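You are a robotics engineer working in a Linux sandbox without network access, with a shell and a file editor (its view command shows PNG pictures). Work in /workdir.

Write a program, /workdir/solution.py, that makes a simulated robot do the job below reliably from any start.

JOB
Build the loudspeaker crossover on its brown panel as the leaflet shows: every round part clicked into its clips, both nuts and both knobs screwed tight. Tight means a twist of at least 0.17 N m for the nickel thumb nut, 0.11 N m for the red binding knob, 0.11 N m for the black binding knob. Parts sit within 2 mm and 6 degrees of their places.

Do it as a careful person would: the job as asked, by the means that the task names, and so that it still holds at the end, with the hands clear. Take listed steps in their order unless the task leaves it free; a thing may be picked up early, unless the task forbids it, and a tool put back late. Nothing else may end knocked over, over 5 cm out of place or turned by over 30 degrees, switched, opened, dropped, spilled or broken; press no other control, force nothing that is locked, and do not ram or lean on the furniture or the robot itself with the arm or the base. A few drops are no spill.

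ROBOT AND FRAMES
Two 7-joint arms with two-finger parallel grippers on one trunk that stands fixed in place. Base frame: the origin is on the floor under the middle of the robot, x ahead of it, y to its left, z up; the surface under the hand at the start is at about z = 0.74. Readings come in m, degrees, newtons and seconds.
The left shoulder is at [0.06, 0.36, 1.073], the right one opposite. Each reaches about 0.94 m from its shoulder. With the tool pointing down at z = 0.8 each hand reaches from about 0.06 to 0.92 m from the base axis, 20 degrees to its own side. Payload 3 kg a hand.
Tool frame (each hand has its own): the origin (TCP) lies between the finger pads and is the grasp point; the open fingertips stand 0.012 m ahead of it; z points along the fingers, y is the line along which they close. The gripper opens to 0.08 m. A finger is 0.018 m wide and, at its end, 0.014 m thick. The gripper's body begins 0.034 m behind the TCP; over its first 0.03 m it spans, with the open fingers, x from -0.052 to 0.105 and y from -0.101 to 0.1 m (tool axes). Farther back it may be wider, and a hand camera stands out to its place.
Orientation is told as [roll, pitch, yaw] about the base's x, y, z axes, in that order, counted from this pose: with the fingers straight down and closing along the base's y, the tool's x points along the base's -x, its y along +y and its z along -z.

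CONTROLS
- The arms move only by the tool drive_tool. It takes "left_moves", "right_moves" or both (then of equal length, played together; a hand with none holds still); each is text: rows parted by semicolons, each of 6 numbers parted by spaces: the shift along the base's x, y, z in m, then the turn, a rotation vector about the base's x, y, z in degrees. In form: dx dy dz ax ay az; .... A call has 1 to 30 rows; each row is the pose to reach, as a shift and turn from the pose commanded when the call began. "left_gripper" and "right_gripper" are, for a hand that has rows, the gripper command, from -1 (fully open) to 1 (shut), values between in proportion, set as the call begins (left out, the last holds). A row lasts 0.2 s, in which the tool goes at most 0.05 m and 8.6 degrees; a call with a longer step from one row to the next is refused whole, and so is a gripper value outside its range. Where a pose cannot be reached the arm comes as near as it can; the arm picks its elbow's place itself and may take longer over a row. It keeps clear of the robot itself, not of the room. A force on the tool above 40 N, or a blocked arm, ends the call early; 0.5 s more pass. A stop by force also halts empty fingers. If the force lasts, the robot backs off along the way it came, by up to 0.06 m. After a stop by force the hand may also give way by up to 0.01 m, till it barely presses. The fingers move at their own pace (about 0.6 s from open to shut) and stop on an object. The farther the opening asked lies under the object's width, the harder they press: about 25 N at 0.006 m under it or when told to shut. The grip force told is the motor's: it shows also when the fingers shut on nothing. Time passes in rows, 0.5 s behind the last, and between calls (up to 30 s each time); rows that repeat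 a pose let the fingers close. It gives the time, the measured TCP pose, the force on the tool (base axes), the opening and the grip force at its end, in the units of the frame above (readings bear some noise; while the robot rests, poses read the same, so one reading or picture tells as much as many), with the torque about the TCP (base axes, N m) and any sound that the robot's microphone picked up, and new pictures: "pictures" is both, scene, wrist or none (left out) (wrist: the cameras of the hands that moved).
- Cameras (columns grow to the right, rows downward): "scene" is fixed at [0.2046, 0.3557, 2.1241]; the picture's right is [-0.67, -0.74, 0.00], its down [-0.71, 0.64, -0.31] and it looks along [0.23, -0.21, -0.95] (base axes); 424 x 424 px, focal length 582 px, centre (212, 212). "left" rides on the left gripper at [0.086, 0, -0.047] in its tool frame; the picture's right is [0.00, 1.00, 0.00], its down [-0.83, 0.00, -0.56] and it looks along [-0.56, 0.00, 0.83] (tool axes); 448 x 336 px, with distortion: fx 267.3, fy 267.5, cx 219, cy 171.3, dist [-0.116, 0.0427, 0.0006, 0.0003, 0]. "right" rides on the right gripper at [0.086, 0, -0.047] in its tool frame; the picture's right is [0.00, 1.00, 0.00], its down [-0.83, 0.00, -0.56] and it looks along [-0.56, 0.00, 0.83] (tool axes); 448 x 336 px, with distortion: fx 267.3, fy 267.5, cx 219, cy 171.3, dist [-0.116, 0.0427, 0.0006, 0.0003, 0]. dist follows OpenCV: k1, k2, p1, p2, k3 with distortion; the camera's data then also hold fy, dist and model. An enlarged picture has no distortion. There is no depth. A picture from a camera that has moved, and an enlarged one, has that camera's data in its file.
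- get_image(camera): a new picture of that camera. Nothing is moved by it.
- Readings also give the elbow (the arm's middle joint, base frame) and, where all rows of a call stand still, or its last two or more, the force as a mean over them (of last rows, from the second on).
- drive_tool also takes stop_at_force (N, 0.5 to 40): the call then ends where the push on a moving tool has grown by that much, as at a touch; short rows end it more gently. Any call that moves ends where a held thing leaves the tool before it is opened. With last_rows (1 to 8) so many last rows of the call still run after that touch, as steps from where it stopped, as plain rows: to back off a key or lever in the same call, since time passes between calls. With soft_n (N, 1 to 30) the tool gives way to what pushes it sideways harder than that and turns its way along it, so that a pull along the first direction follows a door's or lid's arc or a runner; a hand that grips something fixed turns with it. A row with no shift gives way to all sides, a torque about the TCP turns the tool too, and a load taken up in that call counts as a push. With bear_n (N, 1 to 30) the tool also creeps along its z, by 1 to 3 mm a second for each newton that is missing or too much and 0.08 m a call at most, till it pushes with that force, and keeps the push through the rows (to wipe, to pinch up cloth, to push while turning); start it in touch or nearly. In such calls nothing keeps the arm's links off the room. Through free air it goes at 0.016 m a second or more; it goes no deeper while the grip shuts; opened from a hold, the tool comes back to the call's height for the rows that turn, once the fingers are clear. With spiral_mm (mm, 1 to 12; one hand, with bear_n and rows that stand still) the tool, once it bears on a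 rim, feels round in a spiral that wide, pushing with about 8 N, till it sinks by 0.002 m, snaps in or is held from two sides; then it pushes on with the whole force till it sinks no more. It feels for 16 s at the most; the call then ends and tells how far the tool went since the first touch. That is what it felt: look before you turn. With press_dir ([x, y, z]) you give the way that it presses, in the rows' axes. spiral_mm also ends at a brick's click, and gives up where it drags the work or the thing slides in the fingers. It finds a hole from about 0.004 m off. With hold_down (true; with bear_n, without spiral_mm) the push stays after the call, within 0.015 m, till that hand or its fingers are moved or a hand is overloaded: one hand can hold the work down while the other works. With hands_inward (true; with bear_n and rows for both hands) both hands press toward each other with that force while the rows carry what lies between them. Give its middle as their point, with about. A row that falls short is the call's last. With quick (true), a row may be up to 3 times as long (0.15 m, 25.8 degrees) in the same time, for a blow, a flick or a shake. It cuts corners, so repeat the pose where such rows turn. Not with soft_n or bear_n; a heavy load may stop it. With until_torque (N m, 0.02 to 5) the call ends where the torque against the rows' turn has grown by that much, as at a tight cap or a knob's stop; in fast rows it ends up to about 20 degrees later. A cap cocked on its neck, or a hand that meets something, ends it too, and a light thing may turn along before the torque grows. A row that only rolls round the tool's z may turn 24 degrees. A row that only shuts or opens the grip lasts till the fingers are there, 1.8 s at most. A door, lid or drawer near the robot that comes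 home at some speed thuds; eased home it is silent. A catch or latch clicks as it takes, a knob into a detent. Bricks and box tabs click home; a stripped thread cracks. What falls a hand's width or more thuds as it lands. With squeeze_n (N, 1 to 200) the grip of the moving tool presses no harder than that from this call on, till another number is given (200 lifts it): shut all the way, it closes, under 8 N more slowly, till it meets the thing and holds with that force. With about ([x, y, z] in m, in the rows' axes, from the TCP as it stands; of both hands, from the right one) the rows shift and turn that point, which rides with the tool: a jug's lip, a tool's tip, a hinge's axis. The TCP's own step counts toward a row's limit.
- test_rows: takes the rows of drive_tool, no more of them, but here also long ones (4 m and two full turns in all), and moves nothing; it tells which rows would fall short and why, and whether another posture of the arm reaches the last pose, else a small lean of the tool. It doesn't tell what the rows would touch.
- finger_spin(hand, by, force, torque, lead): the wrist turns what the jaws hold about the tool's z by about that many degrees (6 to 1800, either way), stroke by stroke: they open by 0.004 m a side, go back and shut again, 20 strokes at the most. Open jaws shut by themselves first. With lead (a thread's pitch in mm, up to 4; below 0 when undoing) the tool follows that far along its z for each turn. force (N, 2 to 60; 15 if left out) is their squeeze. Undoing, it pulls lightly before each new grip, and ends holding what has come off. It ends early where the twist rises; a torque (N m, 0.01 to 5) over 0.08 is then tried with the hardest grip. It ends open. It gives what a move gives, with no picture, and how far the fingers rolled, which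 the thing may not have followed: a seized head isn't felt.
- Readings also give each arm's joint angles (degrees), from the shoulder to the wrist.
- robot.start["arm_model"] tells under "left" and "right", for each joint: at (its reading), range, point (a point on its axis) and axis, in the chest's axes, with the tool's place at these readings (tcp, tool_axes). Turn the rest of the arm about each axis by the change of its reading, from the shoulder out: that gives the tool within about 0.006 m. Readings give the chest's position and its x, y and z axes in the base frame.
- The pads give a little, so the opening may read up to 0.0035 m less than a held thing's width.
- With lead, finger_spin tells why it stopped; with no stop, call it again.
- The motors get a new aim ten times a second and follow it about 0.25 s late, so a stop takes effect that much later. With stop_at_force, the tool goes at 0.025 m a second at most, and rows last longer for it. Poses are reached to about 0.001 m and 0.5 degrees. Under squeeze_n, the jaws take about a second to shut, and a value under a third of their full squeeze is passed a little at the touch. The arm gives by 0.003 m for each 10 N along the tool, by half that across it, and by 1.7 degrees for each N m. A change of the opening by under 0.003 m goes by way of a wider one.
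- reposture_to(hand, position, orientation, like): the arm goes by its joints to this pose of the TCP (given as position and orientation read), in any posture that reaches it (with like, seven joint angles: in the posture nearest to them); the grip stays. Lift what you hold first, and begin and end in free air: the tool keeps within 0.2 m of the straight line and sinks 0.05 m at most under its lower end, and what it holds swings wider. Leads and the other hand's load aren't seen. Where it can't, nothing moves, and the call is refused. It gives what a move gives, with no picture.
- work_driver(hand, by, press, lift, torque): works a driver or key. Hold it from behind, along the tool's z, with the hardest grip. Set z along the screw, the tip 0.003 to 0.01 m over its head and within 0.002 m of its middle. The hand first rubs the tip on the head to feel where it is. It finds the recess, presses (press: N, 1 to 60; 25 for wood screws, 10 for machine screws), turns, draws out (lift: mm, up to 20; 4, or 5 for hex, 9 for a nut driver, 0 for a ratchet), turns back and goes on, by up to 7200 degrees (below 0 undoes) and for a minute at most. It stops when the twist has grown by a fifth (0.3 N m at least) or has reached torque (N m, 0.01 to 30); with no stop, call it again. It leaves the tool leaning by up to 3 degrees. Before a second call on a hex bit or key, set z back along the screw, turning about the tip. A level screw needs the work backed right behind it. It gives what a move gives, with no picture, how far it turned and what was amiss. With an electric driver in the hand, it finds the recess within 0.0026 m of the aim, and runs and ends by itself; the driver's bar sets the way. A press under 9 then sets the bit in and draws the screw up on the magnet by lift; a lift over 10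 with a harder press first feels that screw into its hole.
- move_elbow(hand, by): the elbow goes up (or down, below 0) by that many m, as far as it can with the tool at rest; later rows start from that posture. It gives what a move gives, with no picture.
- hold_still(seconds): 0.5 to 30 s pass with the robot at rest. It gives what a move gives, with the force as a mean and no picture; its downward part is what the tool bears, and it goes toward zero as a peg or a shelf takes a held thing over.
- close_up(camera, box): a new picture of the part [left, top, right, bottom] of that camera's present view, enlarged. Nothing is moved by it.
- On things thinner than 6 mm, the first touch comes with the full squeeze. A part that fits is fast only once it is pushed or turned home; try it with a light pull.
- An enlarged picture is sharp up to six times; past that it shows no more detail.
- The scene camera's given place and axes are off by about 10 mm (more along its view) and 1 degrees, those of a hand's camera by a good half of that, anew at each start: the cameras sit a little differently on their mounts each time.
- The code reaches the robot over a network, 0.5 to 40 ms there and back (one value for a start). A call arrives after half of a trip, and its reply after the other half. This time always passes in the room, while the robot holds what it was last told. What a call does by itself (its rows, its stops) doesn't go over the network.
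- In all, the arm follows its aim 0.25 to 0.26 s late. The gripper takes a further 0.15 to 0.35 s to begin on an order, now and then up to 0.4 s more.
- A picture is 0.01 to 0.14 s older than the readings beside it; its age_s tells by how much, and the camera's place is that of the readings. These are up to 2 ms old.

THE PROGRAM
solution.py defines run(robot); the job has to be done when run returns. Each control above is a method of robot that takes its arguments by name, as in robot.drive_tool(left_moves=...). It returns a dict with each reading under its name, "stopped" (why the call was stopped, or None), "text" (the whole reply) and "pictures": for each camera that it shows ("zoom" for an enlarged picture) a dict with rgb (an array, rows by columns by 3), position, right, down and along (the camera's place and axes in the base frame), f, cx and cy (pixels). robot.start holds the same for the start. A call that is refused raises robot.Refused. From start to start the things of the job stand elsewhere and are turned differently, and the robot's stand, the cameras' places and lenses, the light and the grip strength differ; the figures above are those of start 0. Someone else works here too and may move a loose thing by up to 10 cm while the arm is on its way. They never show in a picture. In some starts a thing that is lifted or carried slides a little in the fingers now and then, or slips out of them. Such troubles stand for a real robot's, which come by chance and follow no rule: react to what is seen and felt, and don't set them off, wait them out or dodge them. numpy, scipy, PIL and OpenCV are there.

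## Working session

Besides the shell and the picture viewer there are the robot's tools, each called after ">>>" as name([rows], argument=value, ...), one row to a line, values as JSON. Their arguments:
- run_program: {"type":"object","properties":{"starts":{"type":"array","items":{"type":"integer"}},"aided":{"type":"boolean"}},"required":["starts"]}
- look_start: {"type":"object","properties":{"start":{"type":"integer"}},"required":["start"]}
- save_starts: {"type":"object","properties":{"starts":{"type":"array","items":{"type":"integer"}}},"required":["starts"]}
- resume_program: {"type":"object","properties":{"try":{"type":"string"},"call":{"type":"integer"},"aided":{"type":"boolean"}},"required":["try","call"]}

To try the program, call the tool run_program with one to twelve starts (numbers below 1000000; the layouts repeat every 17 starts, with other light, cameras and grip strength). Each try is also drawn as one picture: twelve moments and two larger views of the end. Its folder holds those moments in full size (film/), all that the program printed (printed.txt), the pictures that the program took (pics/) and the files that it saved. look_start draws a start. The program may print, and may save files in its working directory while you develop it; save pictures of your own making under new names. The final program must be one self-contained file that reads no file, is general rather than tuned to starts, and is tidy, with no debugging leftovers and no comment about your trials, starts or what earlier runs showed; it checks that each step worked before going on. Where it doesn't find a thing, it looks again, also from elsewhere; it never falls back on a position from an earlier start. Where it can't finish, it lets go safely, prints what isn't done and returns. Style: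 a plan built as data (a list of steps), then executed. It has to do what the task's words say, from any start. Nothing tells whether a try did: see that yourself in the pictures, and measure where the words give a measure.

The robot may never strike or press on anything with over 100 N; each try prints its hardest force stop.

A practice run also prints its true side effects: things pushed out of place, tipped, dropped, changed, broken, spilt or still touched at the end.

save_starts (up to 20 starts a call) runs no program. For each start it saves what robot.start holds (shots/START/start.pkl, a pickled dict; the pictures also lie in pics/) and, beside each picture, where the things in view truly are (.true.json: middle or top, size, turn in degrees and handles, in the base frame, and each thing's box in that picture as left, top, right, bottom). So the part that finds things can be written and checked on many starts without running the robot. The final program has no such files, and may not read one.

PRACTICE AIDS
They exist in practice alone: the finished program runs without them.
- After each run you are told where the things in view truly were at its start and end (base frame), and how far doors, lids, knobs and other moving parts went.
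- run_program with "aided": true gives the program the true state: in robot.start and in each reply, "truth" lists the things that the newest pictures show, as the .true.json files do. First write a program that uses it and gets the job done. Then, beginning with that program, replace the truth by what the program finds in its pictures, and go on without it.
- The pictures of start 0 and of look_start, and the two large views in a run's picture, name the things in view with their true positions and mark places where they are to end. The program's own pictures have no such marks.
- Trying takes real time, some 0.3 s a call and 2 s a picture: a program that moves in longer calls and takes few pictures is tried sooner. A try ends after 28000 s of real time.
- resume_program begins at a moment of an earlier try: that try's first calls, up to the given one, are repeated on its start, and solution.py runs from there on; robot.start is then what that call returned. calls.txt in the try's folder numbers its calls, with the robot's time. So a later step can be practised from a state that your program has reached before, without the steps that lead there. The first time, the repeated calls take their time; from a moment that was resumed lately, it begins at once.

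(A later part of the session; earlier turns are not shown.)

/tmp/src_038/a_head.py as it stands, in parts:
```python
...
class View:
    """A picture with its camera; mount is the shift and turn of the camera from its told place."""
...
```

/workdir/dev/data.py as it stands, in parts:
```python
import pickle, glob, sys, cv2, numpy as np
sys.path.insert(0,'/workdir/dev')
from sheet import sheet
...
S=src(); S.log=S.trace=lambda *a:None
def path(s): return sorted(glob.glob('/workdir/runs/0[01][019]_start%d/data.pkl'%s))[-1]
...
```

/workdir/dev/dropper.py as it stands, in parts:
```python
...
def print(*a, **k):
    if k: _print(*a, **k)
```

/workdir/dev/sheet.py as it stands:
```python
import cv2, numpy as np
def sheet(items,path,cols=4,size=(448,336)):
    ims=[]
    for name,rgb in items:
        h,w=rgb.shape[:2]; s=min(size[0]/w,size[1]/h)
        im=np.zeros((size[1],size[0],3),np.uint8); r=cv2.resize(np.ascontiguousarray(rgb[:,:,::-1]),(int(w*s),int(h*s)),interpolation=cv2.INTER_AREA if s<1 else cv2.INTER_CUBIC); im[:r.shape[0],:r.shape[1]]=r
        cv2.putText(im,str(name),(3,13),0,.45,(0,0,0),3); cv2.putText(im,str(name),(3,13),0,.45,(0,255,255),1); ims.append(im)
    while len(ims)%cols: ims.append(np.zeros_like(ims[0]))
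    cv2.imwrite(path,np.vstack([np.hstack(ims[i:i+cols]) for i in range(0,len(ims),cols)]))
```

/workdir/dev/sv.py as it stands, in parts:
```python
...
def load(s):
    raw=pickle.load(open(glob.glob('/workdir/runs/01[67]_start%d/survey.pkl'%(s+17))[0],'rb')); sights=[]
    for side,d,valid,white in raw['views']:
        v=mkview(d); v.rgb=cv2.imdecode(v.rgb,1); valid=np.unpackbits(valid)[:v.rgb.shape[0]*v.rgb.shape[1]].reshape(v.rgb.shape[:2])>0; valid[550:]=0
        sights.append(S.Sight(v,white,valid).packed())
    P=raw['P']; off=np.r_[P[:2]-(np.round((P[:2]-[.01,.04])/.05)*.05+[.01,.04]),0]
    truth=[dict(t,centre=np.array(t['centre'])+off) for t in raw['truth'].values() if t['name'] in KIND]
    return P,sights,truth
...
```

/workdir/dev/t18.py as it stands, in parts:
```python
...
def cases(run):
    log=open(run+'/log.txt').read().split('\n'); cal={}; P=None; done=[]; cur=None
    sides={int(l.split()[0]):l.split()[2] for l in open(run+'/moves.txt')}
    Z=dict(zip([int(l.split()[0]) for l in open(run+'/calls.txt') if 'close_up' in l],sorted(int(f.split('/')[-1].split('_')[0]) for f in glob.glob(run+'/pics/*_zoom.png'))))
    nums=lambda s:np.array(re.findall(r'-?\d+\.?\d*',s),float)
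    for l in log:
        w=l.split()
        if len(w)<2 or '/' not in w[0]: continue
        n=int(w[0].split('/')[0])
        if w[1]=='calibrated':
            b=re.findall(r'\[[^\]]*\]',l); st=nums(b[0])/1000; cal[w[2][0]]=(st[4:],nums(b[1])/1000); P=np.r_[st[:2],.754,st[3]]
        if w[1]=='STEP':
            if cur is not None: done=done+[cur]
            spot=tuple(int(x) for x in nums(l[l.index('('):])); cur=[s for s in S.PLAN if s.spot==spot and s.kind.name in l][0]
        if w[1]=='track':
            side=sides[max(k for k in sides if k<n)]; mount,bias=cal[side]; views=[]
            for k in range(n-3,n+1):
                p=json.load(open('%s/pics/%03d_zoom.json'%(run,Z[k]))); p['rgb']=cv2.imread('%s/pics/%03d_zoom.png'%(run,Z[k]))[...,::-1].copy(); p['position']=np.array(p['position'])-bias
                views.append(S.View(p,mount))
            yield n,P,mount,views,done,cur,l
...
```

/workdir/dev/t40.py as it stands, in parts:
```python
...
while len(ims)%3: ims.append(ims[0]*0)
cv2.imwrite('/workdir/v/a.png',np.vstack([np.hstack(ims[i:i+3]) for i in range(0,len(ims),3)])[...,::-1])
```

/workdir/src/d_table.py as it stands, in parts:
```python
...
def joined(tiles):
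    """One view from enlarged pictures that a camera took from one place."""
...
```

>>> run_program(starts=[120,121,122,123,124,125,126,127,128])

```text
start 120: the program ran to its end; ended at 1775 s after 1636 calls; force stops 0; side effects: none; picture: runs/038_start120/film.png
truly, at the start (base frame, m): large air coil middle [0.673, -0.197, 0.765], turned -151.0 degrees; clamp disc middle [0.607, -0.113, 0.762], turned -90.0 degrees; small air coil middle [0.743, -0.105, 0.75], turned 13.0 degrees; clamp disc middle [0.607, -0.201, 0.762], turned -90.0 degrees; red post collar middle [0.359, -0.087, 0.744], turned 0.0 degrees; black post collar middle [0.381, 0.139, 0.744], turned 171.0 degrees; green power resistor middle [0.41, 0.321, 0.747], turned 7.0 degrees; blue film capacitor middle [0.699, 0.127, 0.748], turned 30.0 degrees; white speaker fuse middle [0.725, 0.192, 0.747], turned -36.0 degrees; yellow film capacitor middle [0.593, 0.449, 0.753], turned 93.0 degrees; red tweeter capacitor middle [0.737, 0.319, 0.756], turned 169.0 degrees; green power resistor middle [0.663, 0.274, 0.759], turned -90.0 degrees; iron-cored coil middle [0.728, 0.387, 0.752], turned 91.0 degrees; nickel thumb nut middle [0.522, -0.264, 0.747], turned -165.0 degrees; nickel thumb nut middle [0.465, -0.237, 0.75], turned -35.0 degrees; red binding knob middle [0.746, -0.015, 0.749], turned -60.0 degrees
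truly, at the end (base frame, m): large air coil middle [0.607, 0.176, 0.767], turned 102.0 degrees; clamp disc middle [0.608, 0.176, 0.782], turned -64.0 degrees; small air coil middle [0.611, 0.096, 0.764], turned 18.0 degrees; clamp disc middle [0.611, 0.096, 0.776], turned -90.0 degrees; red post collar middle [0.616, 0.028, 0.758], turned -1.0 degrees; black post collar middle [0.616, -0.018, 0.758], turned 46.0 degrees; green power resistor middle [0.533, 0.002, 0.766], turned -91.0 degrees; blue film capacitor middle [0.503, 0.089, 0.767], turned 89.0 degrees; white speaker fuse middle [0.496, 0.003, 0.766], turned -91.0 degrees; yellow film capacitor middle [0.547, 0.174, 0.772], turned 89.0 degrees; red tweeter capacitor middle [0.551, 0.088, 0.769], turned 89.0 degrees; green power resistor middle [0.57, 0.002, 0.766], turned -91.0 degrees; iron-cored coil middle [0.5, 0.175, 0.771], turned 89.0 degrees; nickel thumb nut middle [0.608, 0.176, 0.792], turned 107.0 degrees; nickel thumb nut middle [0.611, 0.096, 0.786], turned 141.0 degrees; red binding knob middle [0.616, 0.028, 0.771], turned 129.0 degrees
The white speaker fuse is in its clips.
The green power resistor is in its clips.
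The green power resistor is in its clips.
The blue film capacitor is in its clips.
The red tweeter capacitor is in its clips.
The iron-cored coil is in its clips.
The yellow film capacitor is in its clips.
The black post collar is down on its post.
The red post collar is down on its post.
The black binding knob is screwed tight.
The red binding knob is screwed tight.
Trying again: the right arm lost what it held.
The large air coil is down on its post.
The small air coil is down on its post.
The clamp disc is down on its post.
The clamp disc is down on its post.
Trying again: the right arm lost what it held.
The nickel thumb nut is screwed tight.
The nickel thumb nut is screwed tight.
The crossover is built.

start 121: the program ran to its end; ended at 1628 s after 1549 calls; force stops 0; side effects: none; picture: runs/038_start121/film.png
truly, at the start (base frame, m): large air coil middle [0.69, -0.19, 0.765], turned -90.0 degrees; clamp disc middle [0.62, -0.191, 0.762], turned -90.0 degrees; small air coil middle [0.737, -0.075, 0.75], turned -125.0 degrees; clamp disc middle [0.621, -0.279, 0.762], turned -90.0 degrees; red post collar middle [0.572, -0.265, 0.756], turned -169.0 degrees; black post collar middle [0.385, 0.082, 0.744], turned 25.0 degrees; green power resistor middle [0.484, 0.295, 0.759], turned 143.0 degrees; blue film capacitor middle [0.724, 0.181, 0.748], turned -105.0 degrees; white speaker fuse middle [0.663, 0.411, 0.747], turned 40.0 degrees; yellow film capacitor middle [0.433, 0.211, 0.753], turned 117.0 degrees; red tweeter capacitor middle [0.593, 0.399, 0.75], turned -76.0 degrees; green power resistor middle [0.448, 0.398, 0.747], turned -78.0 degrees; iron-cored coil middle [0.733, 0.063, 0.752], turned -143.0 degrees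; nickel thumb nut middle [0.445, -0.113, 0.747], turned -88.0 degrees; nickel thumb nut middle [0.694, -0.248, 0.759], turned -98.0 degrees; red binding knob middle [0.748, -0.319, 0.749], turned 78.0 degrees
truly, at the end (base frame, m): large air coil middle [0.606, 0.126, 0.767], turned 146.0 degrees; clamp disc middle [0.606, 0.126, 0.782], turned -64.0 degrees; small air coil middle [0.61, 0.046, 0.764], turned -121.0 degrees; clamp disc middle [0.61, 0.046, 0.776], turned -76.0 degrees; red post collar middle [0.616, -0.021, 0.758], turned -131.0 degrees; black post collar middle [0.616, -0.067, 0.758], turned 21.0 degrees; green power resistor middle [0.57, -0.048, 0.766], turned 90.0 degrees; blue film capacitor middle [0.502, 0.038, 0.767], turned -90.0 degrees; white speaker fuse middle [0.496, -0.048, 0.766], turned -90.0 degrees; red tweeter capacitor middle [0.55, 0.038, 0.769], turned -90.0 degrees; green power resistor middle [0.533, -0.048, 0.766], turned -90.0 degrees; iron-cored coil middle [0.498, 0.125, 0.771], turned -90.0 degrees; nickel thumb nut middle [0.606, 0.126, 0.792], turned 101.0 degrees; nickel thumb nut middle [0.61, 0.046, 0.786], turned 16.0 degrees; red binding knob middle [0.616, -0.022, 0.771], turned 40.0 degrees; black binding knob middle [0.616, -0.068, 0.771], turned 165.0 degrees
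The white speaker fuse is in its clips.
The green power resistor is in its clips.
The green power resistor is in its clips.
Trying again: the left arm lost what it held.
The blue film capacitor is in its clips.
The red tweeter capacitor is in its clips.
The iron-cored coil is in its clips.
The yellow film capacitor is in its clips.
The black post collar is down on its post.
The red post collar is down on its post.
The black binding knob is screwed tight.
The red binding knob is screwed tight.
The large air coil is down on its post.
The small air coil is down on its post.
The clamp disc is down on its post.
The clamp disc is down on its post.
The nickel thumb nut is screwed tight.
The nickel thumb nut is screwed tight.
The crossover is built.

start 122: the program ran to its end; ended at 1619 s after 1566 calls; force stops 0; side effects: none; picture: runs/038_start122/film.png
truly, at the start (base frame, m): large air coil middle [0.766, 0.025, 0.753], turned -54.0 degrees; clamp disc middle [0.657, -0.063, 0.762], turned -90.0 degrees; small air coil middle [0.777, 0.113, 0.75], turned -155.0 degrees; clamp disc middle [0.657, -0.151, 0.762], turned -90.0 degrees; red post collar middle [0.422, 0.008, 0.744], turned 136.0 degrees; black post collar middle [0.766, 0.195, 0.744], turned 122.0 degrees; green power resistor middle [0.482, 0.198, 0.747], turned -59.0 degrees; blue film capacitor middle [0.601, 0.516, 0.748], turned -24.0 degrees; white speaker fuse middle [0.488, 0.38, 0.747], turned 18.0 degrees; yellow film capacitor middle [0.743, 0.502, 0.753], turned -106.0 degrees; red tweeter capacitor middle [0.813, 0.461, 0.75], turned 122.0 degrees; green power resistor middle [0.54, 0.429, 0.759], turned -145.0 degrees; iron-cored coil middle [0.745, 0.317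, 0.764], turned -48.0 degrees; nickel thumb nut middle [0.546, -0.087, 0.759], turned 171.0 degrees; nickel thumb nut middle [0.795, -0.126, 0.747], turned 147.0 degrees; red binding knob middle [0.529, -0.218, 0.749], turned -125.0 degrees
truly, at the end (base frame, m): large air coil middle [0.655, 0.228, 0.767], turned -34.0 degrees; clamp disc middle [0.655, 0.228, 0.782], turned -4.0 degrees; small air coil middle [0.659, 0.147, 0.764], turned -140.0 degrees; clamp disc middle [0.659, 0.148, 0.776], turned -86.0 degrees; red post collar middle [0.665, 0.08, 0.758], turned 134.0 degrees; black post collar middle [0.666, 0.034, 0.758], turned 141.0 degrees; green power resistor middle [0.583, 0.054, 0.766], turned -90.0 degrees; blue film capacitor middle [0.552, 0.14, 0.767], turned -90.0 degrees; white speaker fuse middle [0.546, 0.054, 0.766], turned -90.0 degrees; yellow film capacitor middle [0.594, 0.226, 0.772], turned -90.0 degrees; red tweeter capacitor middle [0.6, 0.14, 0.769], turned 90.0 degrees; green power resistor middle [0.62, 0.053, 0.766], turned 90.0 degrees; iron-cored coil middle [0.547, 0.226, 0.771], turned -90.0 degrees; nickel thumb nut middle [0.655, 0.228, 0.792], turned -1.0 degrees; nickel thumb nut middle [0.66, 0.148, 0.786], turned -15.0 degrees; red binding knob middle [0.666, 0.08, 0.771], turned 12.0 degrees
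Trying again: the left arm lost what it held.
The white speaker fuse is in its clips.
The green power resistor is in its clips.
The green power resistor is in its clips.
The blue film capacitor is in its clips.
Trying again: the left arm lost what it held.
The red tweeter capacitor is in its clips.
The iron-cored coil is in its clips.
The yellow film capacitor is in its clips.
The black post collar is down on its post.
The red post collar is down on its post.
The black binding knob is screwed tight.
The red binding knob is screwed tight.
The large air coil is down on its post.
The small air coil is down on its post.
The clamp disc is down on its post.
The clamp disc is down on its post.
The nickel thumb nut is screwed tight.
The nickel thumb nut is screwed tight.
The crossover is built.

start 123: the program ran to its end; ended at 1657 s after 1569 calls; force stops 0; side effects: none; picture: runs/038_start123/film.png
truly, at the start (base frame, m): large air coil middle [0.712, -0.104, 0.765], turned 29.0 degrees; clamp disc middle [0.607, -0.113, 0.762], turned -90.0 degrees; small air coil middle [0.518, -0.102, 0.762], turned 125.0 degrees; clamp disc middle [0.607, -0.201, 0.762], turned -90.0 degrees; red post collar middle [0.412, -0.121, 0.744], turned -155.0 degrees; black post collar middle [0.42, 0.09, 0.744], turned 4.0 degrees; green power resistor middle [0.754, 0.299, 0.747], turned -108.0 degrees; blue film capacitor middle [0.566, 0.451, 0.748], turned 149.0 degrees; white speaker fuse middle [0.408, 0.209, 0.747], turned -64.0 degrees; yellow film capacitor middle [0.686, 0.042, 0.753], turned 179.0 degrees; red tweeter capacitor middle [0.697, 0.25, 0.762], turned 36.0 degrees; green power resistor middle [0.431, 0.139, 0.747], turned -18.0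 degrees; iron-cored coil middle [0.719, 0.165, 0.752], turned 51.0 degrees; nickel thumb nut middle [0.71, 0.086, 0.747], turned -68.0 degrees; nickel thumb nut middle [0.704, -0.015, 0.747], turned 114.0 degrees; red binding knob middle [0.473, -0.265, 0.749], turned 33.0 degrees
truly, at the end (base frame, m): large air coil middle [0.606, 0.178, 0.767], turned 24.0 degrees; clamp disc middle [0.605, 0.177, 0.782], turned -85.0 degrees; small air coil middle [0.609, 0.097, 0.764], turned 20.0 degrees; clamp disc middle [0.609, 0.097, 0.776], turned -79.0 degrees; red post collar middle [0.615, 0.029, 0.758], turned -149.0 degrees; black post collar middle [0.615, -0.016, 0.758], turned 43.0 degrees; green power resistor middle [0.569, 0.003, 0.766], turned -90.0 degrees; blue film capacitor middle [0.501, 0.089, 0.767], turned -90.0 degrees; white speaker fuse middle [0.495, 0.004, 0.766], turned -90.0 degrees; yellow film capacitor middle [0.545, 0.175, 0.772], turned 90.0 degrees; red tweeter capacitor middle [0.549, 0.089, 0.769], turned 90.0 degrees; green power resistor middle [0.532, 0.004, 0.766], turned 90.0 degrees; iron-cored coil middle [0.498, 0.176, 0.771], turned 90.0 degrees; nickel thumb nut middle [0.606, 0.177, 0.792], turned -17.0 degrees; nickel thumb nut middle [0.609, 0.097, 0.786], turned 158.0 degrees; red binding knob middle [0.615, 0.029, 0.771], turned 125.0 degrees
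The white speaker fuse is in its clips.
The green power resistor is in its clips.
The green power resistor is in its clips.
Trying again: the fingers shut to 0 mm, not on the blue film capacitor.
Trying again: the blue film capacitor is not where it was seen.
The blue film capacitor is in its clips.
The red tweeter capacitor is in its clips.
The iron-cored coil is in its clips.
The yellow film capacitor is in its clips.
The black post collar is down on its post.
The red post collar is down on its post.
The black binding knob is screwed tight.
The red binding knob is screwed tight.
The large air coil is down on its post.
The small air coil is down on its post.
The clamp disc is down on its post.
The clamp disc is down on its post.
The nickel thumb nut is screwed tight.
The nickel thumb nut is screwed tight.
The crossover is built.

start 124: the program ran to its end; ended at 1618 s after 1509 calls; force stops 0; side effects: none; picture: runs/038_start124/film.png
truly, at the start (base frame, m): large air coil middle [0.455, -0.05, 0.753], turned 163.0 degrees; clamp disc middle [0.657, -0.163, 0.762], turned -90.0 degrees; small air coil middle [0.785, -0.21, 0.756], turned 142.0 degrees; clamp disc middle [0.657, -0.251, 0.762], turned -90.0 degrees; red post collar middle [0.78, -0.088, 0.744], turned 4.0 degrees; black post collar middle [0.42, -0.142, 0.744], turned 174.0 degrees; green power resistor middle [0.737, 0.271, 0.759], turned -41.0 degrees; blue film capacitor middle [0.634, 0.338, 0.76], turned -138.0 degrees; white speaker fuse middle [0.499, 0.363, 0.747], turned 172.0 degrees; yellow film capacitor middle [0.733, 0.056, 0.753], turned 104.0 degrees; red tweeter capacitor middle [0.767, 0.152, 0.75], turned -128.0 degrees; green power resistor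 middle [0.793, -0.007, 0.747], turned 71.0 degrees; iron-cored coil middle [0.705, 0.42, 0.752], turned 143.0 degrees; nickel thumb nut middle [0.672, -0.314, 0.747], turned 77.0 degrees; nickel thumb nut middle [0.578, -0.24, 0.759], turned -95.0 degrees; red binding knob middle [0.538, -0.299, 0.749], turned -84.0 degrees
truly, at the end (base frame, m): large air coil middle [0.656, 0.126, 0.767], turned 157.0 degrees; clamp disc middle [0.657, 0.126, 0.782], turned -95.0 degrees; small air coil middle [0.659, 0.047, 0.764], turned 143.0 degrees; clamp disc middle [0.659, 0.047, 0.776], turned -90.0 degrees; red post collar middle [0.665, -0.021, 0.758], turned -16.0 degrees; black post collar middle [0.665, -0.067, 0.758], turned -157.0 degrees; green power resistor middle [0.582, -0.047, 0.766], turned -90.0 degrees; blue film capacitor middle [0.552, 0.039, 0.767], turned 90.0 degrees; white speaker fuse middle [0.545, -0.047, 0.766], turned 90.0 degrees; yellow film capacitor middle [0.595, 0.125, 0.772], turned 90.0 degrees; red tweeter capacitor middle [0.6, 0.039, 0.769], turned -90.0 degrees; green power resistor middle [0.619, -0.047, 0.766], turned -90.0 degrees; iron-cored coil middle [0.548, 0.126, 0.771], turned 90.0 degrees; nickel thumb nut middle [0.656, 0.127, 0.792], turned -164.0 degrees; nickel thumb nut middle [0.66, 0.047, 0.786], turned 84.0 degrees; red binding knob middle [0.665, -0.021, 0.771], turned 33.0 degrees
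The white speaker fuse is in its clips.
The green power resistor is in its clips.
The green power resistor is in its clips.
The blue film capacitor is in its clips.
The red tweeter capacitor is in its clips.
Trying again: the iron-cored coil is not where it was seen.
The iron-cored coil is in its clips.
The yellow film capacitor is in its clips.
The black post collar is down on its post.
The red post collar is down on its post.
The black binding knob is screwed tight.
The red binding knob is screwed tight.
The large air coil is down on its post.
The small air coil is down on its post.
The clamp disc is down on its post.
The clamp disc is down on its post.
The nickel thumb nut is screwed tight.
The nickel thumb nut is screwed tight.
The crossover is built.

start 125: the program ran to its end; ended at 1567 s after 1454 calls; force stops 0; side effects: none; picture: runs/038_start125/film.png
truly, at the start (base frame, m): large air coil middle [0.543, -0.209, 0.763], turned 90.0 degrees; clamp disc middle [0.654, -0.075, 0.762], turned -91.0 degrees; small air coil middle [0.742, -0.017, 0.757], turned -148.0 degrees; clamp disc middle [0.652, -0.163, 0.762], turned -91.0 degrees; red post collar middle [0.789, 0.119, 0.744], turned -114.0 degrees; black post collar middle [0.602, -0.079, 0.756], turned 8.0 degrees; green power resistor middle [0.48, 0.377, 0.747], turned 44.0 degrees; blue film capacitor middle [0.739, 0.136, 0.748], turned 83.0 degrees; white speaker fuse middle [0.689, 0.495, 0.747], turned 176.0 degrees; yellow film capacitor middle [0.754, 0.225, 0.753], turned -78.0 degrees; red tweeter capacitor middle [0.48, 0.428, 0.75], turned -137.0 degrees; green power resistor middle [0.796, 0.371, 0.747], turned -53.0 degrees; iron-cored coil middle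 [0.79, 0.508, 0.752], turned 12.0 degrees; nickel thumb nut middle [0.464, -0.102, 0.747], turned 38.0 degrees; nickel thumb nut middle [0.811, -0.19, 0.747], turned 91.0 degrees; red binding knob middle [0.481, 0.119, 0.749], turned 60.0 degrees
truly, at the end (base frame, m): large air coil middle [0.655, 0.227, 0.767], turned 124.0 degrees; clamp disc middle [0.655, 0.227, 0.782], turned -86.0 degrees; small air coil middle [0.658, 0.147, 0.764], turned -74.0 degrees; clamp disc middle [0.657, 0.147, 0.776], turned 144.0 degrees; red post collar middle [0.662, 0.079, 0.758], turned -137.0 degrees; black post collar middle [0.661, 0.033, 0.758], turned 1.0 degrees; green power resistor middle [0.616, 0.053, 0.766], turned 89.0 degrees; blue film capacitor middle [0.549, 0.14, 0.767], turned 89.0 degrees; white speaker fuse middle [0.542, 0.054, 0.766], turned 89.0 degrees; yellow film capacitor middle [0.594, 0.226, 0.772], turned -91.0 degrees; red tweeter capacitor middle [0.597, 0.14, 0.769], turned 89.0 degrees; green power resistor middle [0.579, 0.054, 0.766], turned -91.0 degrees; iron-cored coil middle [0.547, 0.227, 0.771], turned -91.0 degrees; nickel thumb nut middle [0.655, 0.227, 0.792], turned 112.0 degrees; nickel thumb nut middle [0.658, 0.147, 0.786], turned -73.0 degrees; red binding knob middle [0.662, 0.079, 0.771], turned 156.0 degrees
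The white speaker fuse is in its clips.
The green power resistor is in its clips.
The green power resistor is in its clips.
The blue film capacitor is in its clips.
The red tweeter capacitor is in its clips.
The iron-cored coil is in its clips.
The yellow film capacitor is in its clips.
The black post collar is down on its post.
The red post collar is down on its post.
The black binding knob is screwed tight.
The red binding knob is screwed tight.
The large air coil is down on its post.
The small air coil is down on its post.
The clamp disc is down on its post.
The clamp disc is down on its post.
The nickel thumb nut is screwed tight.
The nickel thumb nut is screwed tight.
The crossover is built.

start 126: the program ran to its end; ended at 1564 s after 1518 calls; force stops 0; side effects: none; picture: runs/038_start126/film.png
truly, at the start (base frame, m): large air coil middle [0.754, -0.008, 0.753], turned 133.0 degrees; clamp disc middle [0.65, -0.209, 0.762], turned -91.0 degrees; small air coil middle [0.805, -0.314, 0.75], turned -151.0 degrees; clamp disc middle [0.648, -0.297, 0.762], turned -91.0 degrees; red post collar middle [0.799, -0.166, 0.744], turned -135.0 degrees; black post collar middle [0.792, -0.1, 0.744], turned -48.0 degrees; green power resistor middle [0.512, 0.266, 0.747], turned -126.0 degrees; blue film capacitor middle [0.489, 0.046, 0.748], turned -149.0 degrees; white speaker fuse middle [0.622, 0.326, 0.754], turned 106.0 degrees; yellow film capacitor middle [0.489, 0.344, 0.753], turned -42.0 degrees; red tweeter capacitor middle [0.796, 0.127, 0.75], turned 117.0 degrees; green power resistor middle [0.724, -0.107, 0.747], turned 115.0 degrees; iron-cored coil middle [0.726, 0.361, 0.752], turned -131.0 degrees; nickel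 thumb nut middle [0.699, -0.37, 0.747], turned 163.0 degrees; nickel thumb nut middle [0.603, -0.227, 0.759], turned -72.0 degrees; red binding knob middle [0.481, -0.323, 0.749], turned 24.0 degrees
truly, at the end (base frame, m): large air coil middle [0.656, 0.075, 0.767], turned 132.0 degrees; clamp disc middle [0.656, 0.076, 0.782], turned -87.0 degrees; small air coil middle [0.66, -0.004, 0.764], turned -147.0 degrees; clamp disc middle [0.659, -0.004, 0.776], turned -91.0 degrees; red post collar middle [0.664, -0.072, 0.758], turned -115.0 degrees; black post collar middle [0.664, -0.118, 0.758], turned -32.0 degrees; green power resistor middle [0.618, -0.098, 0.766], turned 89.0 degrees; blue film capacitor middle [0.551, -0.011, 0.767], turned -91.0 degrees; white speaker fuse middle [0.544, -0.097, 0.766], turned 89.0 degrees; yellow film capacitor middle [0.595, 0.074, 0.772], turned -91.0 degrees; red tweeter capacitor middle [0.599, -0.012, 0.769], turned 89.0 degrees; green power resistor middle [0.581, -0.097, 0.766], turned 89.0 degrees; iron-cored coil middle [0.548, 0.075, 0.771], turned -90.0 degrees; nickel thumb nut middle [0.659, -0.004, 0.786], turned -100.0 degrees; nickel thumb nut middle [0.656, 0.076, 0.792], turned 121.0 degrees; red binding knob middle [0.664, -0.072, 0.771], turned -165.0 degrees
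The white speaker fuse is in its clips.
The green power resistor is in its clips.
Trying again: the fingers met something beside the green power resistor.
The green power resistor is in its clips.
The blue film capacitor is in its clips.
The red tweeter capacitor is in its clips.
The iron-cored coil is in its clips.
The yellow film capacitor is in its clips.
The black post collar is down on its post.
The red post collar is down on its post.
The black binding knob is screwed tight.
The red binding knob is screwed tight.
The large air coil is down on its post.
The small air coil is down on its post.
The clamp disc is down on its post.
The clamp disc is down on its post.
The nickel thumb nut is screwed tight.
The nickel thumb nut is screwed tight.
The crossover is built.

start 127: the program ran to its end; ended at 1639 s after 1561 calls; force stops 0; side effects: none; picture: runs/038_start127/film.png
truly, at the start (base frame, m): large air coil middle [0.465, -0.151, 0.753], turned -177.0 degrees; clamp disc middle [0.654, -0.131, 0.762], turned -91.0 degrees; small air coil middle [0.711, -0.112, 0.762], turned 177.0 degrees; clamp disc middle [0.652, -0.219, 0.762], turned -91.0 degrees; red post collar middle [0.766, 0.066, 0.744], turned -45.0 degrees; black post collar middle [0.718, -0.177, 0.756], turned 30.0 degrees; green power resistor middle [0.827, 0.369, 0.747], turned -82.0 degrees; blue film capacitor middle [0.58, 0.381, 0.76], turned -85.0 degrees; white speaker fuse middle [0.679, 0.447, 0.747], turned 159.0 degrees; yellow film capacitor middle [0.456, 0.218, 0.753], turned 96.0 degrees; red tweeter capacitor middle [0.727, 0.205, 0.75], turned -115.0 degrees; green power resistor middle [0.501, 0.415, 0.747], turned 69.0 degrees; iron-cored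 coil middle [0.74, 0.128, 0.752], turned -133.0 degrees; nickel thumb nut middle [0.816, -0.189, 0.747], turned 118.0 degrees; nickel thumb nut middle [0.47, 0.078, 0.747], turned 172.0 degrees; red binding knob middle [0.798, -0.253, 0.749], turned 76.0 degrees
truly, at the end (base frame, m): clamp disc middle [0.654, 0.177, 0.782], turned -88.0 degrees; small air coil middle [0.658, 0.097, 0.764], turned -164.0 degrees; red post collar middle [0.663, 0.029, 0.758], turned -45.0 degrees; black post collar middle [0.661, -0.017, 0.758], turned 28.0 degrees; green power resistor middle [0.579, 0.004, 0.766], turned -91.0 degrees; blue film capacitor middle [0.549, 0.09, 0.767], turned -91.0 degrees; white speaker fuse middle [0.542, 0.004, 0.766], turned 89.0 degrees; yellow film capacitor middle [0.594, 0.175, 0.772], turned 89.0 degrees; red tweeter capacitor middle [0.597, 0.089, 0.769], turned -91.0 degrees; green power resistor middle [0.616, 0.003, 0.766], turned -91.0 degrees; iron-cored coil middle [0.547, 0.177, 0.771], turned -91.0 degrees; red binding knob middle [0.663, 0.029, 0.771], turned -97.0 degrees; black binding knob middle [0.662, -0.017, 0.771], turned -94.0 degrees; brass thumb nut middle [0.553, 0.513, 0.759], turned -90.0 degrees; brass thumb nut middle [0.553, 0.567, 0.759], turned -90.0 degrees; nylon spacer middle [0.553, 0.617, 0.756], turned -90.0 degrees
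The white speaker fuse is in its clips.
The green power resistor is in its clips.
Trying again: the left arm lost what it held.
Trying again: the green power resistor has slipped in the fingers.
The green power resistor is in its clips.
The blue film capacitor is in its clips.
The red tweeter capacitor is in its clips.
The iron-cored coil is in its clips.
The yellow film capacitor is in its clips.
The black post collar is down on its post.
The red post collar is down on its post.
The black binding knob is screwed tight.
The red binding knob is screwed tight.
The large air coil is down on its post.
The small air coil is down on its post.
The clamp disc is down on its post.
The clamp disc is down on its post.
The nickel thumb nut is screwed tight.
The nickel thumb nut is screwed tight.
The crossover is built.

start 128: the program ran to its end; ended at 1733 s after 1598 calls; force stops 0; side effects: none; picture: runs/038_start128/film.png
truly, at the start (base frame, m): large air coil middle [0.725, -0.221, 0.762], turned -101.0 degrees; clamp disc middle [0.607, -0.263, 0.762], turned -90.0 degrees; small air coil middle [0.461, -0.406, 0.75], turned 136.0 degrees; clamp disc middle [0.607, -0.351, 0.762], turned -90.0 degrees; red post collar middle [0.728, -0.021, 0.744], turned -119.0 degrees; black post collar middle [0.716, -0.41, 0.744], turned 1.0 degrees; green power resistor middle [0.774, 0.26, 0.747], turned 125.0 degrees; blue film capacitor middle [0.414, -0.001, 0.748], turned 74.0 degrees; white speaker fuse middle [0.457, 0.167, 0.747], turned -78.0 degrees; yellow film capacitor middle [0.458, 0.266, 0.759], turned 169.0 degrees; red tweeter capacitor middle [0.608, 0.175, 0.762], turned 68.0 degrees; green power resistor middle [0.775,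 0.113, 0.747], turned 90.0 degrees; iron-cored coil middle [0.616, 0.281, 0.752], turned -179.0 degrees; nickel thumb nut middle [0.427, -0.337, 0.747], turned -28.0 degrees; nickel thumb nut middle [0.692, -0.068, 0.747], turned 35.0 degrees; red binding knob middle [0.743, -0.325, 0.749], turned -22.0 degrees
truly, at the end (base frame, m): large air coil middle [0.607, 0.026, 0.767], turned -111.0 degrees; clamp disc middle [0.607, 0.026, 0.782], turned -140.0 degrees; small air coil middle [0.61, -0.054, 0.764], turned 86.0 degrees; clamp disc middle [0.61, -0.054, 0.776], turned -34.0 degrees; red post collar middle [0.615, -0.122, 0.758], turned -124.0 degrees; black post collar middle [0.615, -0.168, 0.758], turned -87.0 degrees; green power resistor middle [0.532, -0.147, 0.766], turned 89.0 degrees; blue film capacitor middle [0.502, -0.061, 0.767], turned 89.0 degrees; white speaker fuse middle [0.495, -0.146, 0.766], turned 89.0 degrees; yellow film capacitor middle [0.547, 0.026, 0.772], turned 89.0 degrees; red tweeter capacitor middle [0.55, -0.062, 0.769], turned 89.0 degrees; green power resistor middle [0.569, -0.148, 0.766], turned 89.0 degrees; iron-cored coil middle [0.5, 0.026, 0.771], turned -91.0 degrees; nickel thumb nut middle [0.61, -0.054, 0.786], turned 143.0 degrees; nickel thumb nut middle [0.608, 0.026, 0.792], turned -127.0 degrees; red binding knob middle [0.616, -0.122, 0.771], turned 167.0 degrees
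The white speaker fuse is in its clips.
The green power resistor is in its clips.
The green power resistor is in its clips.
The blue film capacitor is in its clips.
The red tweeter capacitor is in its clips.
The iron-cored coil is in its clips.
The yellow film capacitor is in its clips.
The black post collar is down on its post.
The red post collar is down on its post.
The black binding knob is screwed tight.
The red binding knob is screwed tight.
The large air coil is down on its post.
The small air coil is down on its post.
The clamp disc is down on its post.
The clamp disc is down on its post.
Trying again: the nickel thumb nut has slipped in the fingers.
The nickel thumb nut is screwed tight.
The nickel thumb nut is screwed tight.
The crossover is built.
```

```bash
cd /workdir; ls runs/038_start127 runs/038_start127/film; ls runs/038_start127/pics | tail -30; tail -12 runs/038_start127/calls.txt | cut -c1-200
```

```text
runs/038_start127:
calls.txt
film
film.png
pics
printed.txt
solution.py

runs/038_start127/film:
00_0s.png
01_49s.png
02_85s.png
03_176s.png
04_272s.png
05_380s.png
06_579s.png
07_751s.png
08_926s.png
09_1141s.png
10_1332s.png
11_1639s.png
875_zoom.json
875_zoom.png
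876_zoom.json
876_zoom.png
882_zoom.json
882_zoom.png
885_zoom.json
885_zoom.png
896_zoom.json
896_zoom.png
901_zoom.json
901_zoom.png
908_zoom.json
908_zoom.png
911_zoom.json
911_zoom.png
921_zoom.json
921_zoom.png
926_zoom.json
926_zoom.png
927_zoom.json
927_zoom.png
928_zoom.json
928_zoom.png
929_zoom.json
929_zoom.png
932_zoom.json
932_zoom.png
935_zoom.json
935_zoom.png
1550 1628.4 s close_up
1551 1628.4 s close_up
1552 1628.4 s close_up
1553 1631.2 s drive_tool
1554 1632.3 s drive_tool
1555 1633.3 s hold_still
1556 1633.3 s close_up
1557 1633.3 s close_up
1558 1633.4 s close_up
1559 1633.4 s close_up
1560 1637.5 s drive_tool
1561 1639.1 s drive_tool
```

View /workdir/runs/038_start127/film.png

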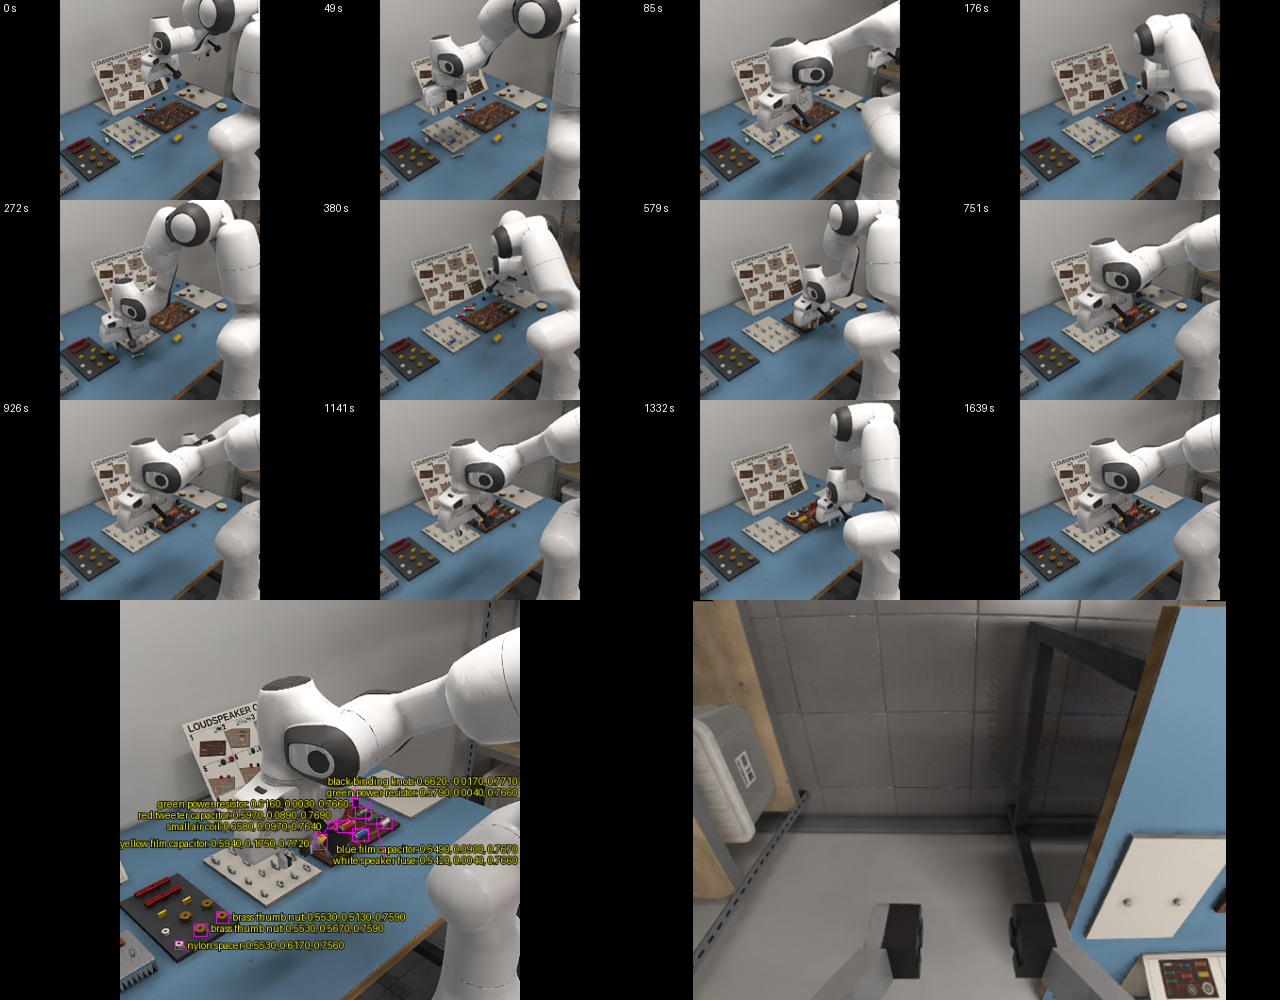

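```bash
cd /workdir; cat > dev/ends.py <<'E'
import sys; sys.path.insert(0,'/workdir/dev')
from data import *
import json, os
def station(files):
    tiles=[]
    for f in files:
        p=json.load(open(f[:-3]+'json')); p={k:(np.array(v) if isinstance(v,list) else v) for k,v in p.items()}; p['rgb']=cv2.imread(f)[...,::-1].copy()
        tiles.append(S.View(p))
    return S.joined(tiles)[0]
ims=[]
for d in sys.argv[1:]:
    fs=sorted(glob.glob(d+'/pics/*_zoom.png'),key=lambda f:int(os.path.basename(f).split('_')[0]))
    v=station(fs[-4:]); im=cv2.resize(v.rgb,(640,int(640*v.rgb.shape[0]/v.rgb.shape[1])))[:400].copy()
    im=cv2.copyMakeBorder(im,0,400-len(im),0,0,cv2.BORDER_CONSTANT)
    cv2.putText(im,d[-3:],(8,28),0,1,(255,255,0),2); ims.append(im)
while len(ims)%3: ims.append(ims[0]*0)
cv2.imwrite('/workdir/v/a.png',np.vstack([np.hstack(ims[i:i+3]) for i in range(0,len(ims),3)])[...,::-1])
E
python3 dev/ends.py runs/038_start*
```

```text
(no output)
```

View /workdir/v/a.png

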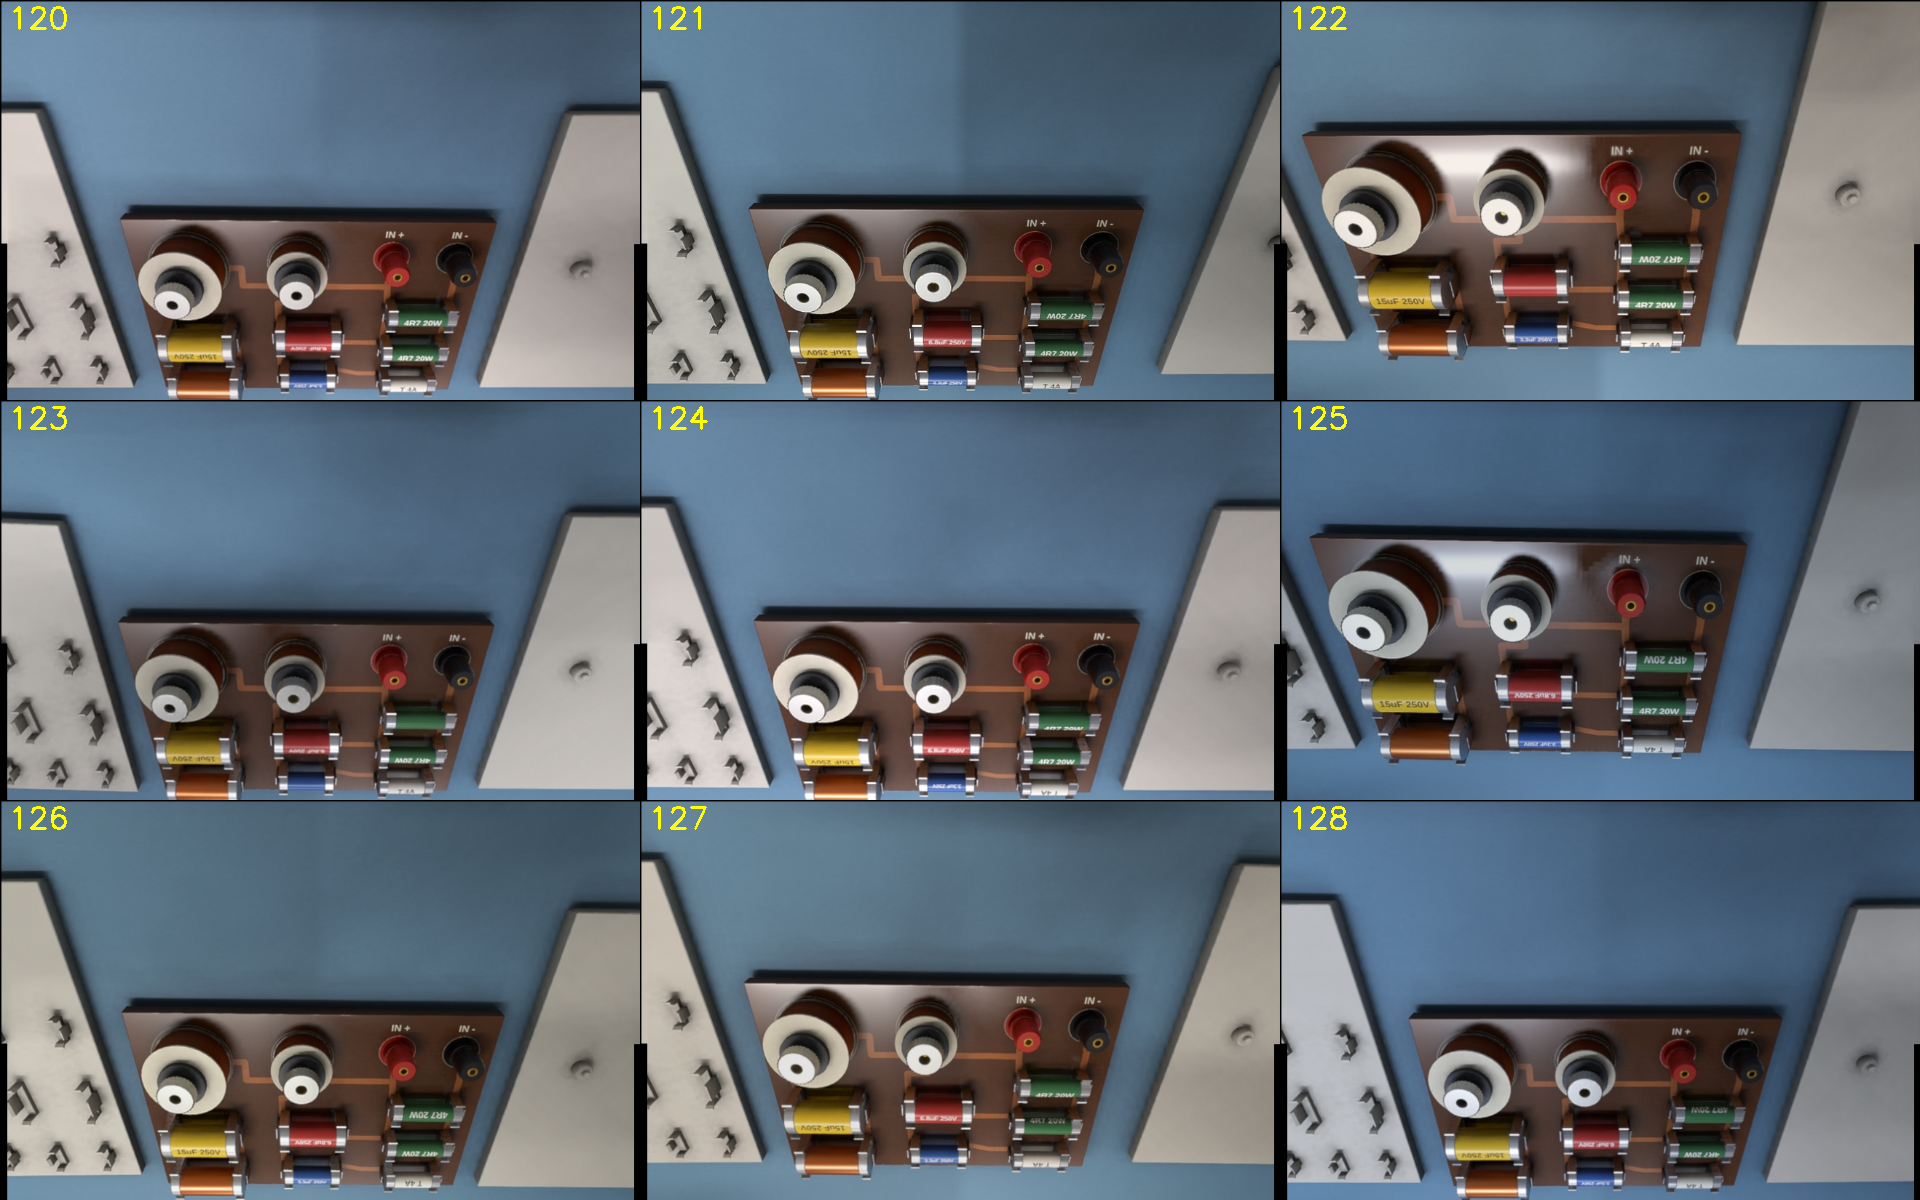

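```bash
cd /workdir; cat > dev/resid.py <<'E'
import sys; sys.path.insert(0,'/workdir/dev')
from data import *
def resid(name,pts):
    p=np.array(pts,float).reshape(-1,3); seats=np.array([[*s.spot,754+s.base+1000*(s.kind.radius if s.kind.rod else s.kind.length/2)] for s in S.PLAN])
    from scipy.optimize import least_squares
    def res(x):
        c,s=np.cos(x[2]),np.sin(x[2]); q=np.c_[seats[:,:2]@np.array([[c,s],[-s,c]])+x[:2],seats[:,2]]
        d=p[:,None]-q; return d[np.arange(len(p)),np.linalg.norm(d,axis=2).argmin(1)]
    best=min((least_squares(lambda x:res(x).ravel(),[*(p[0,:2]-s[:2]),0]) for s in seats),key=lambda r:r.cost)
    d=np.linalg.norm(res(best.x),axis=1); print(name,len(p),'parts, worst %.1f mm, panel yaw %.1f'%(d.max(),np.degrees(best.x[2])))
for line in open(sys.argv[1]):
    n,*v=line.split(); resid(n,v)
E
cat > /tmp/ends038.txt <<'E'
120 607 176 767 608 176 782 611 96 764 611 96 776 616 28 758 616 -18 758 533 2 766 503 89 767 496 3 766 547 174 772 551 88 769 570 2 766 500 175 771 608 176 792 611 96 786 616 28 771
121 606 126 767 606 126 782 610 46 764 610 46 776 616 -21 758 616 -67 758 570 -48 766 502 38 767 496 -48 766 550 38 769 533 -48 766 498 125 771 606 126 792 610 46 786 616 -22 771 616 -68 771
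122 655 228 767 655 228 782 659 147 764 659 148 776 665 80 758 666 34 758 583 54 766 552 140 767 546 54 766 594 226 772 600 140 769 620 53 766 547 226 771 655 228 792 660 148 786 666 80 771
123 606 178 767 605 177 782 609 97 764 609 97 776 615 29 758 615 -16 758 569 3 766 501 89 767 495 4 766 545 175 772 549 89 769 532 4 766 498 176 771 606 177 792 609 97 786 615 29 771
124 656 126 767 657 126 782 659 47 764 659 47 776 665 -21 758 665 -67 758 582 -47 766 552 39 767 545 -47 766 595 125 772 600 39 769 619 -47 766 548 126 771 656 127 792 660 47 786 665 -21 771
125 655 227 767 655 227 782 658 147 764 657 147 776 662 79 758 661 33 758 616 53 766 549 140 767 542 54 766 594 226 772 597 140 769 579 54 766 547 227 771 655 227 792 658 147 786 662 79 771
126 656 75 767 656 76 782 660 -4 764 659 -4 776 664 -72 758 664 -118 758 618 -98 766 551 -11 767 544 -97 766 595 74 772 599 -12 769 581 -97 766 548 75 771 659 -4 786 656 76 792 664 -72 771
127 654 177 782 658 97 764 663 29 758 661 -17 758 579 4 766 549 90 767 542 4 766 594 175 772 597 89 769 616 3 766 547 177 771 663 29 771 662 -17 771
128 607 26 767 607 26 782 610 -54 764 610 -54 776 615 -122 758 615 -168 758 532 -147 766 502 -61 767 495 -146 766 547 26 772 550 -62 769 569 -148 766 500 26 771 610 -54 786 608 26 792 616 -122 771
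E
python3 dev/resid.py /tmp/ends038.txt
g(){ awk -F/ -v a=$2 -v b=$3 '$1+0>=a && $1+0<=b' runs/037_start$1/log.txt | grep -E " search |TRUTH| found " | sed -E 's/array//g; s/np.float64//g; s/([0-9]\.[0-9]{3})[0-9]+/\1/g; s/ +/ /g' | cut -c1-170 | head -$4; echo; }; g 103 2414 3190 5; g 111 1905 2360 5; g 111 3850 4447 7;  g 113 1424 2046 4; g 110 1594 2170 4
```

```text
120 16 parts, worst 0.7 mm, panel yaw -0.5
121 16 parts, worst 0.8 mm, panel yaw -0.0
122 16 parts, worst 1.1 mm, panel yaw 0.2
123 16 parts, worst 0.9 mm, panel yaw -0.2
124 16 parts, worst 1.3 mm, panel yaw -0.4
125 16 parts, worst 0.8 mm, panel yaw -1.0
126 16 parts, worst 0.9 mm, panel yaw -0.6
127 13 parts, worst 0.9 mm, panel yaw -0.8
128 16 parts, worst 1.2 mm, panel yaw -0.8
2439/2420 TRUTH [([0.606, 0.175, 0.782], 0), ([0.577, 0.123, 0.77], 90)]
2439/2420 search clamp disc [0.553 0.112 0.74 ] (([0.701, 0.244, 0.756]), ([0.005 , 0.877, 0.479]), 0.564)
2473/2469 TRUTH [([0.606, 0.175, 0.782], 0), ([0.577, 0.123, 0.77], 90)]
2473/2469 search clamp disc [0.701 0.244 0.756] []
2592/2541 found 3 of 3 []

1930/1814 TRUTH []
1930/1814 search black binding knob [ 0.596 -0.121 0.74 ] []
2049/1905 found 7 of 8 []
2162/1995 found 8 of 8 [('black bin', (0.55))]
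2191/2050 TRUTH []

3994/3848 TRUTH [([0.606, 0.025, 0.792], 0), ([0.658, 0.016, 0.753], 141)]
3994/3848 search nickel thumb nut [0.657 0.015 0.753] []
4117/3954 found 1 of 1 [('nickel th', (0.54))]
4144/4004 TRUTH [([0.606, 0.025, 0.792], 0), ([0.658, 0.016, 0.753], 141)]
4144/4004 search nickel thumb nut [0.657 0.015 0.753] []
4264/4099 found 1 of 1 [('nickel th', (0.5))]
4293/4153 TRUTH [([0.606, 0.025, 0.792], 0), ([0.658, 0.016, 0.753], 141)]

1449/1312 TRUTH [([0.653, -0.009, 0.758], 0)]
1449/1312 search black post collar [ 0.653 -0.008 0.74 ] (([ 0.653, -0.008, 0.758 ]), ([-0.000, -0.007, 1. ]), (0.669))
1476/1339 TRUTH [([0.653, -0.009, 0.758], 0)]
1476/1339 search black post collar [ 0.653 -0.008 0.758 ] []

1619/1471 TRUTH []
1619/1471 search black binding knob [ 0.643 -0.019 0.74 ] []
1738/1561 found 8 of 8 [('black bin', (0.6))]
1768/1618 TRUTH []
```

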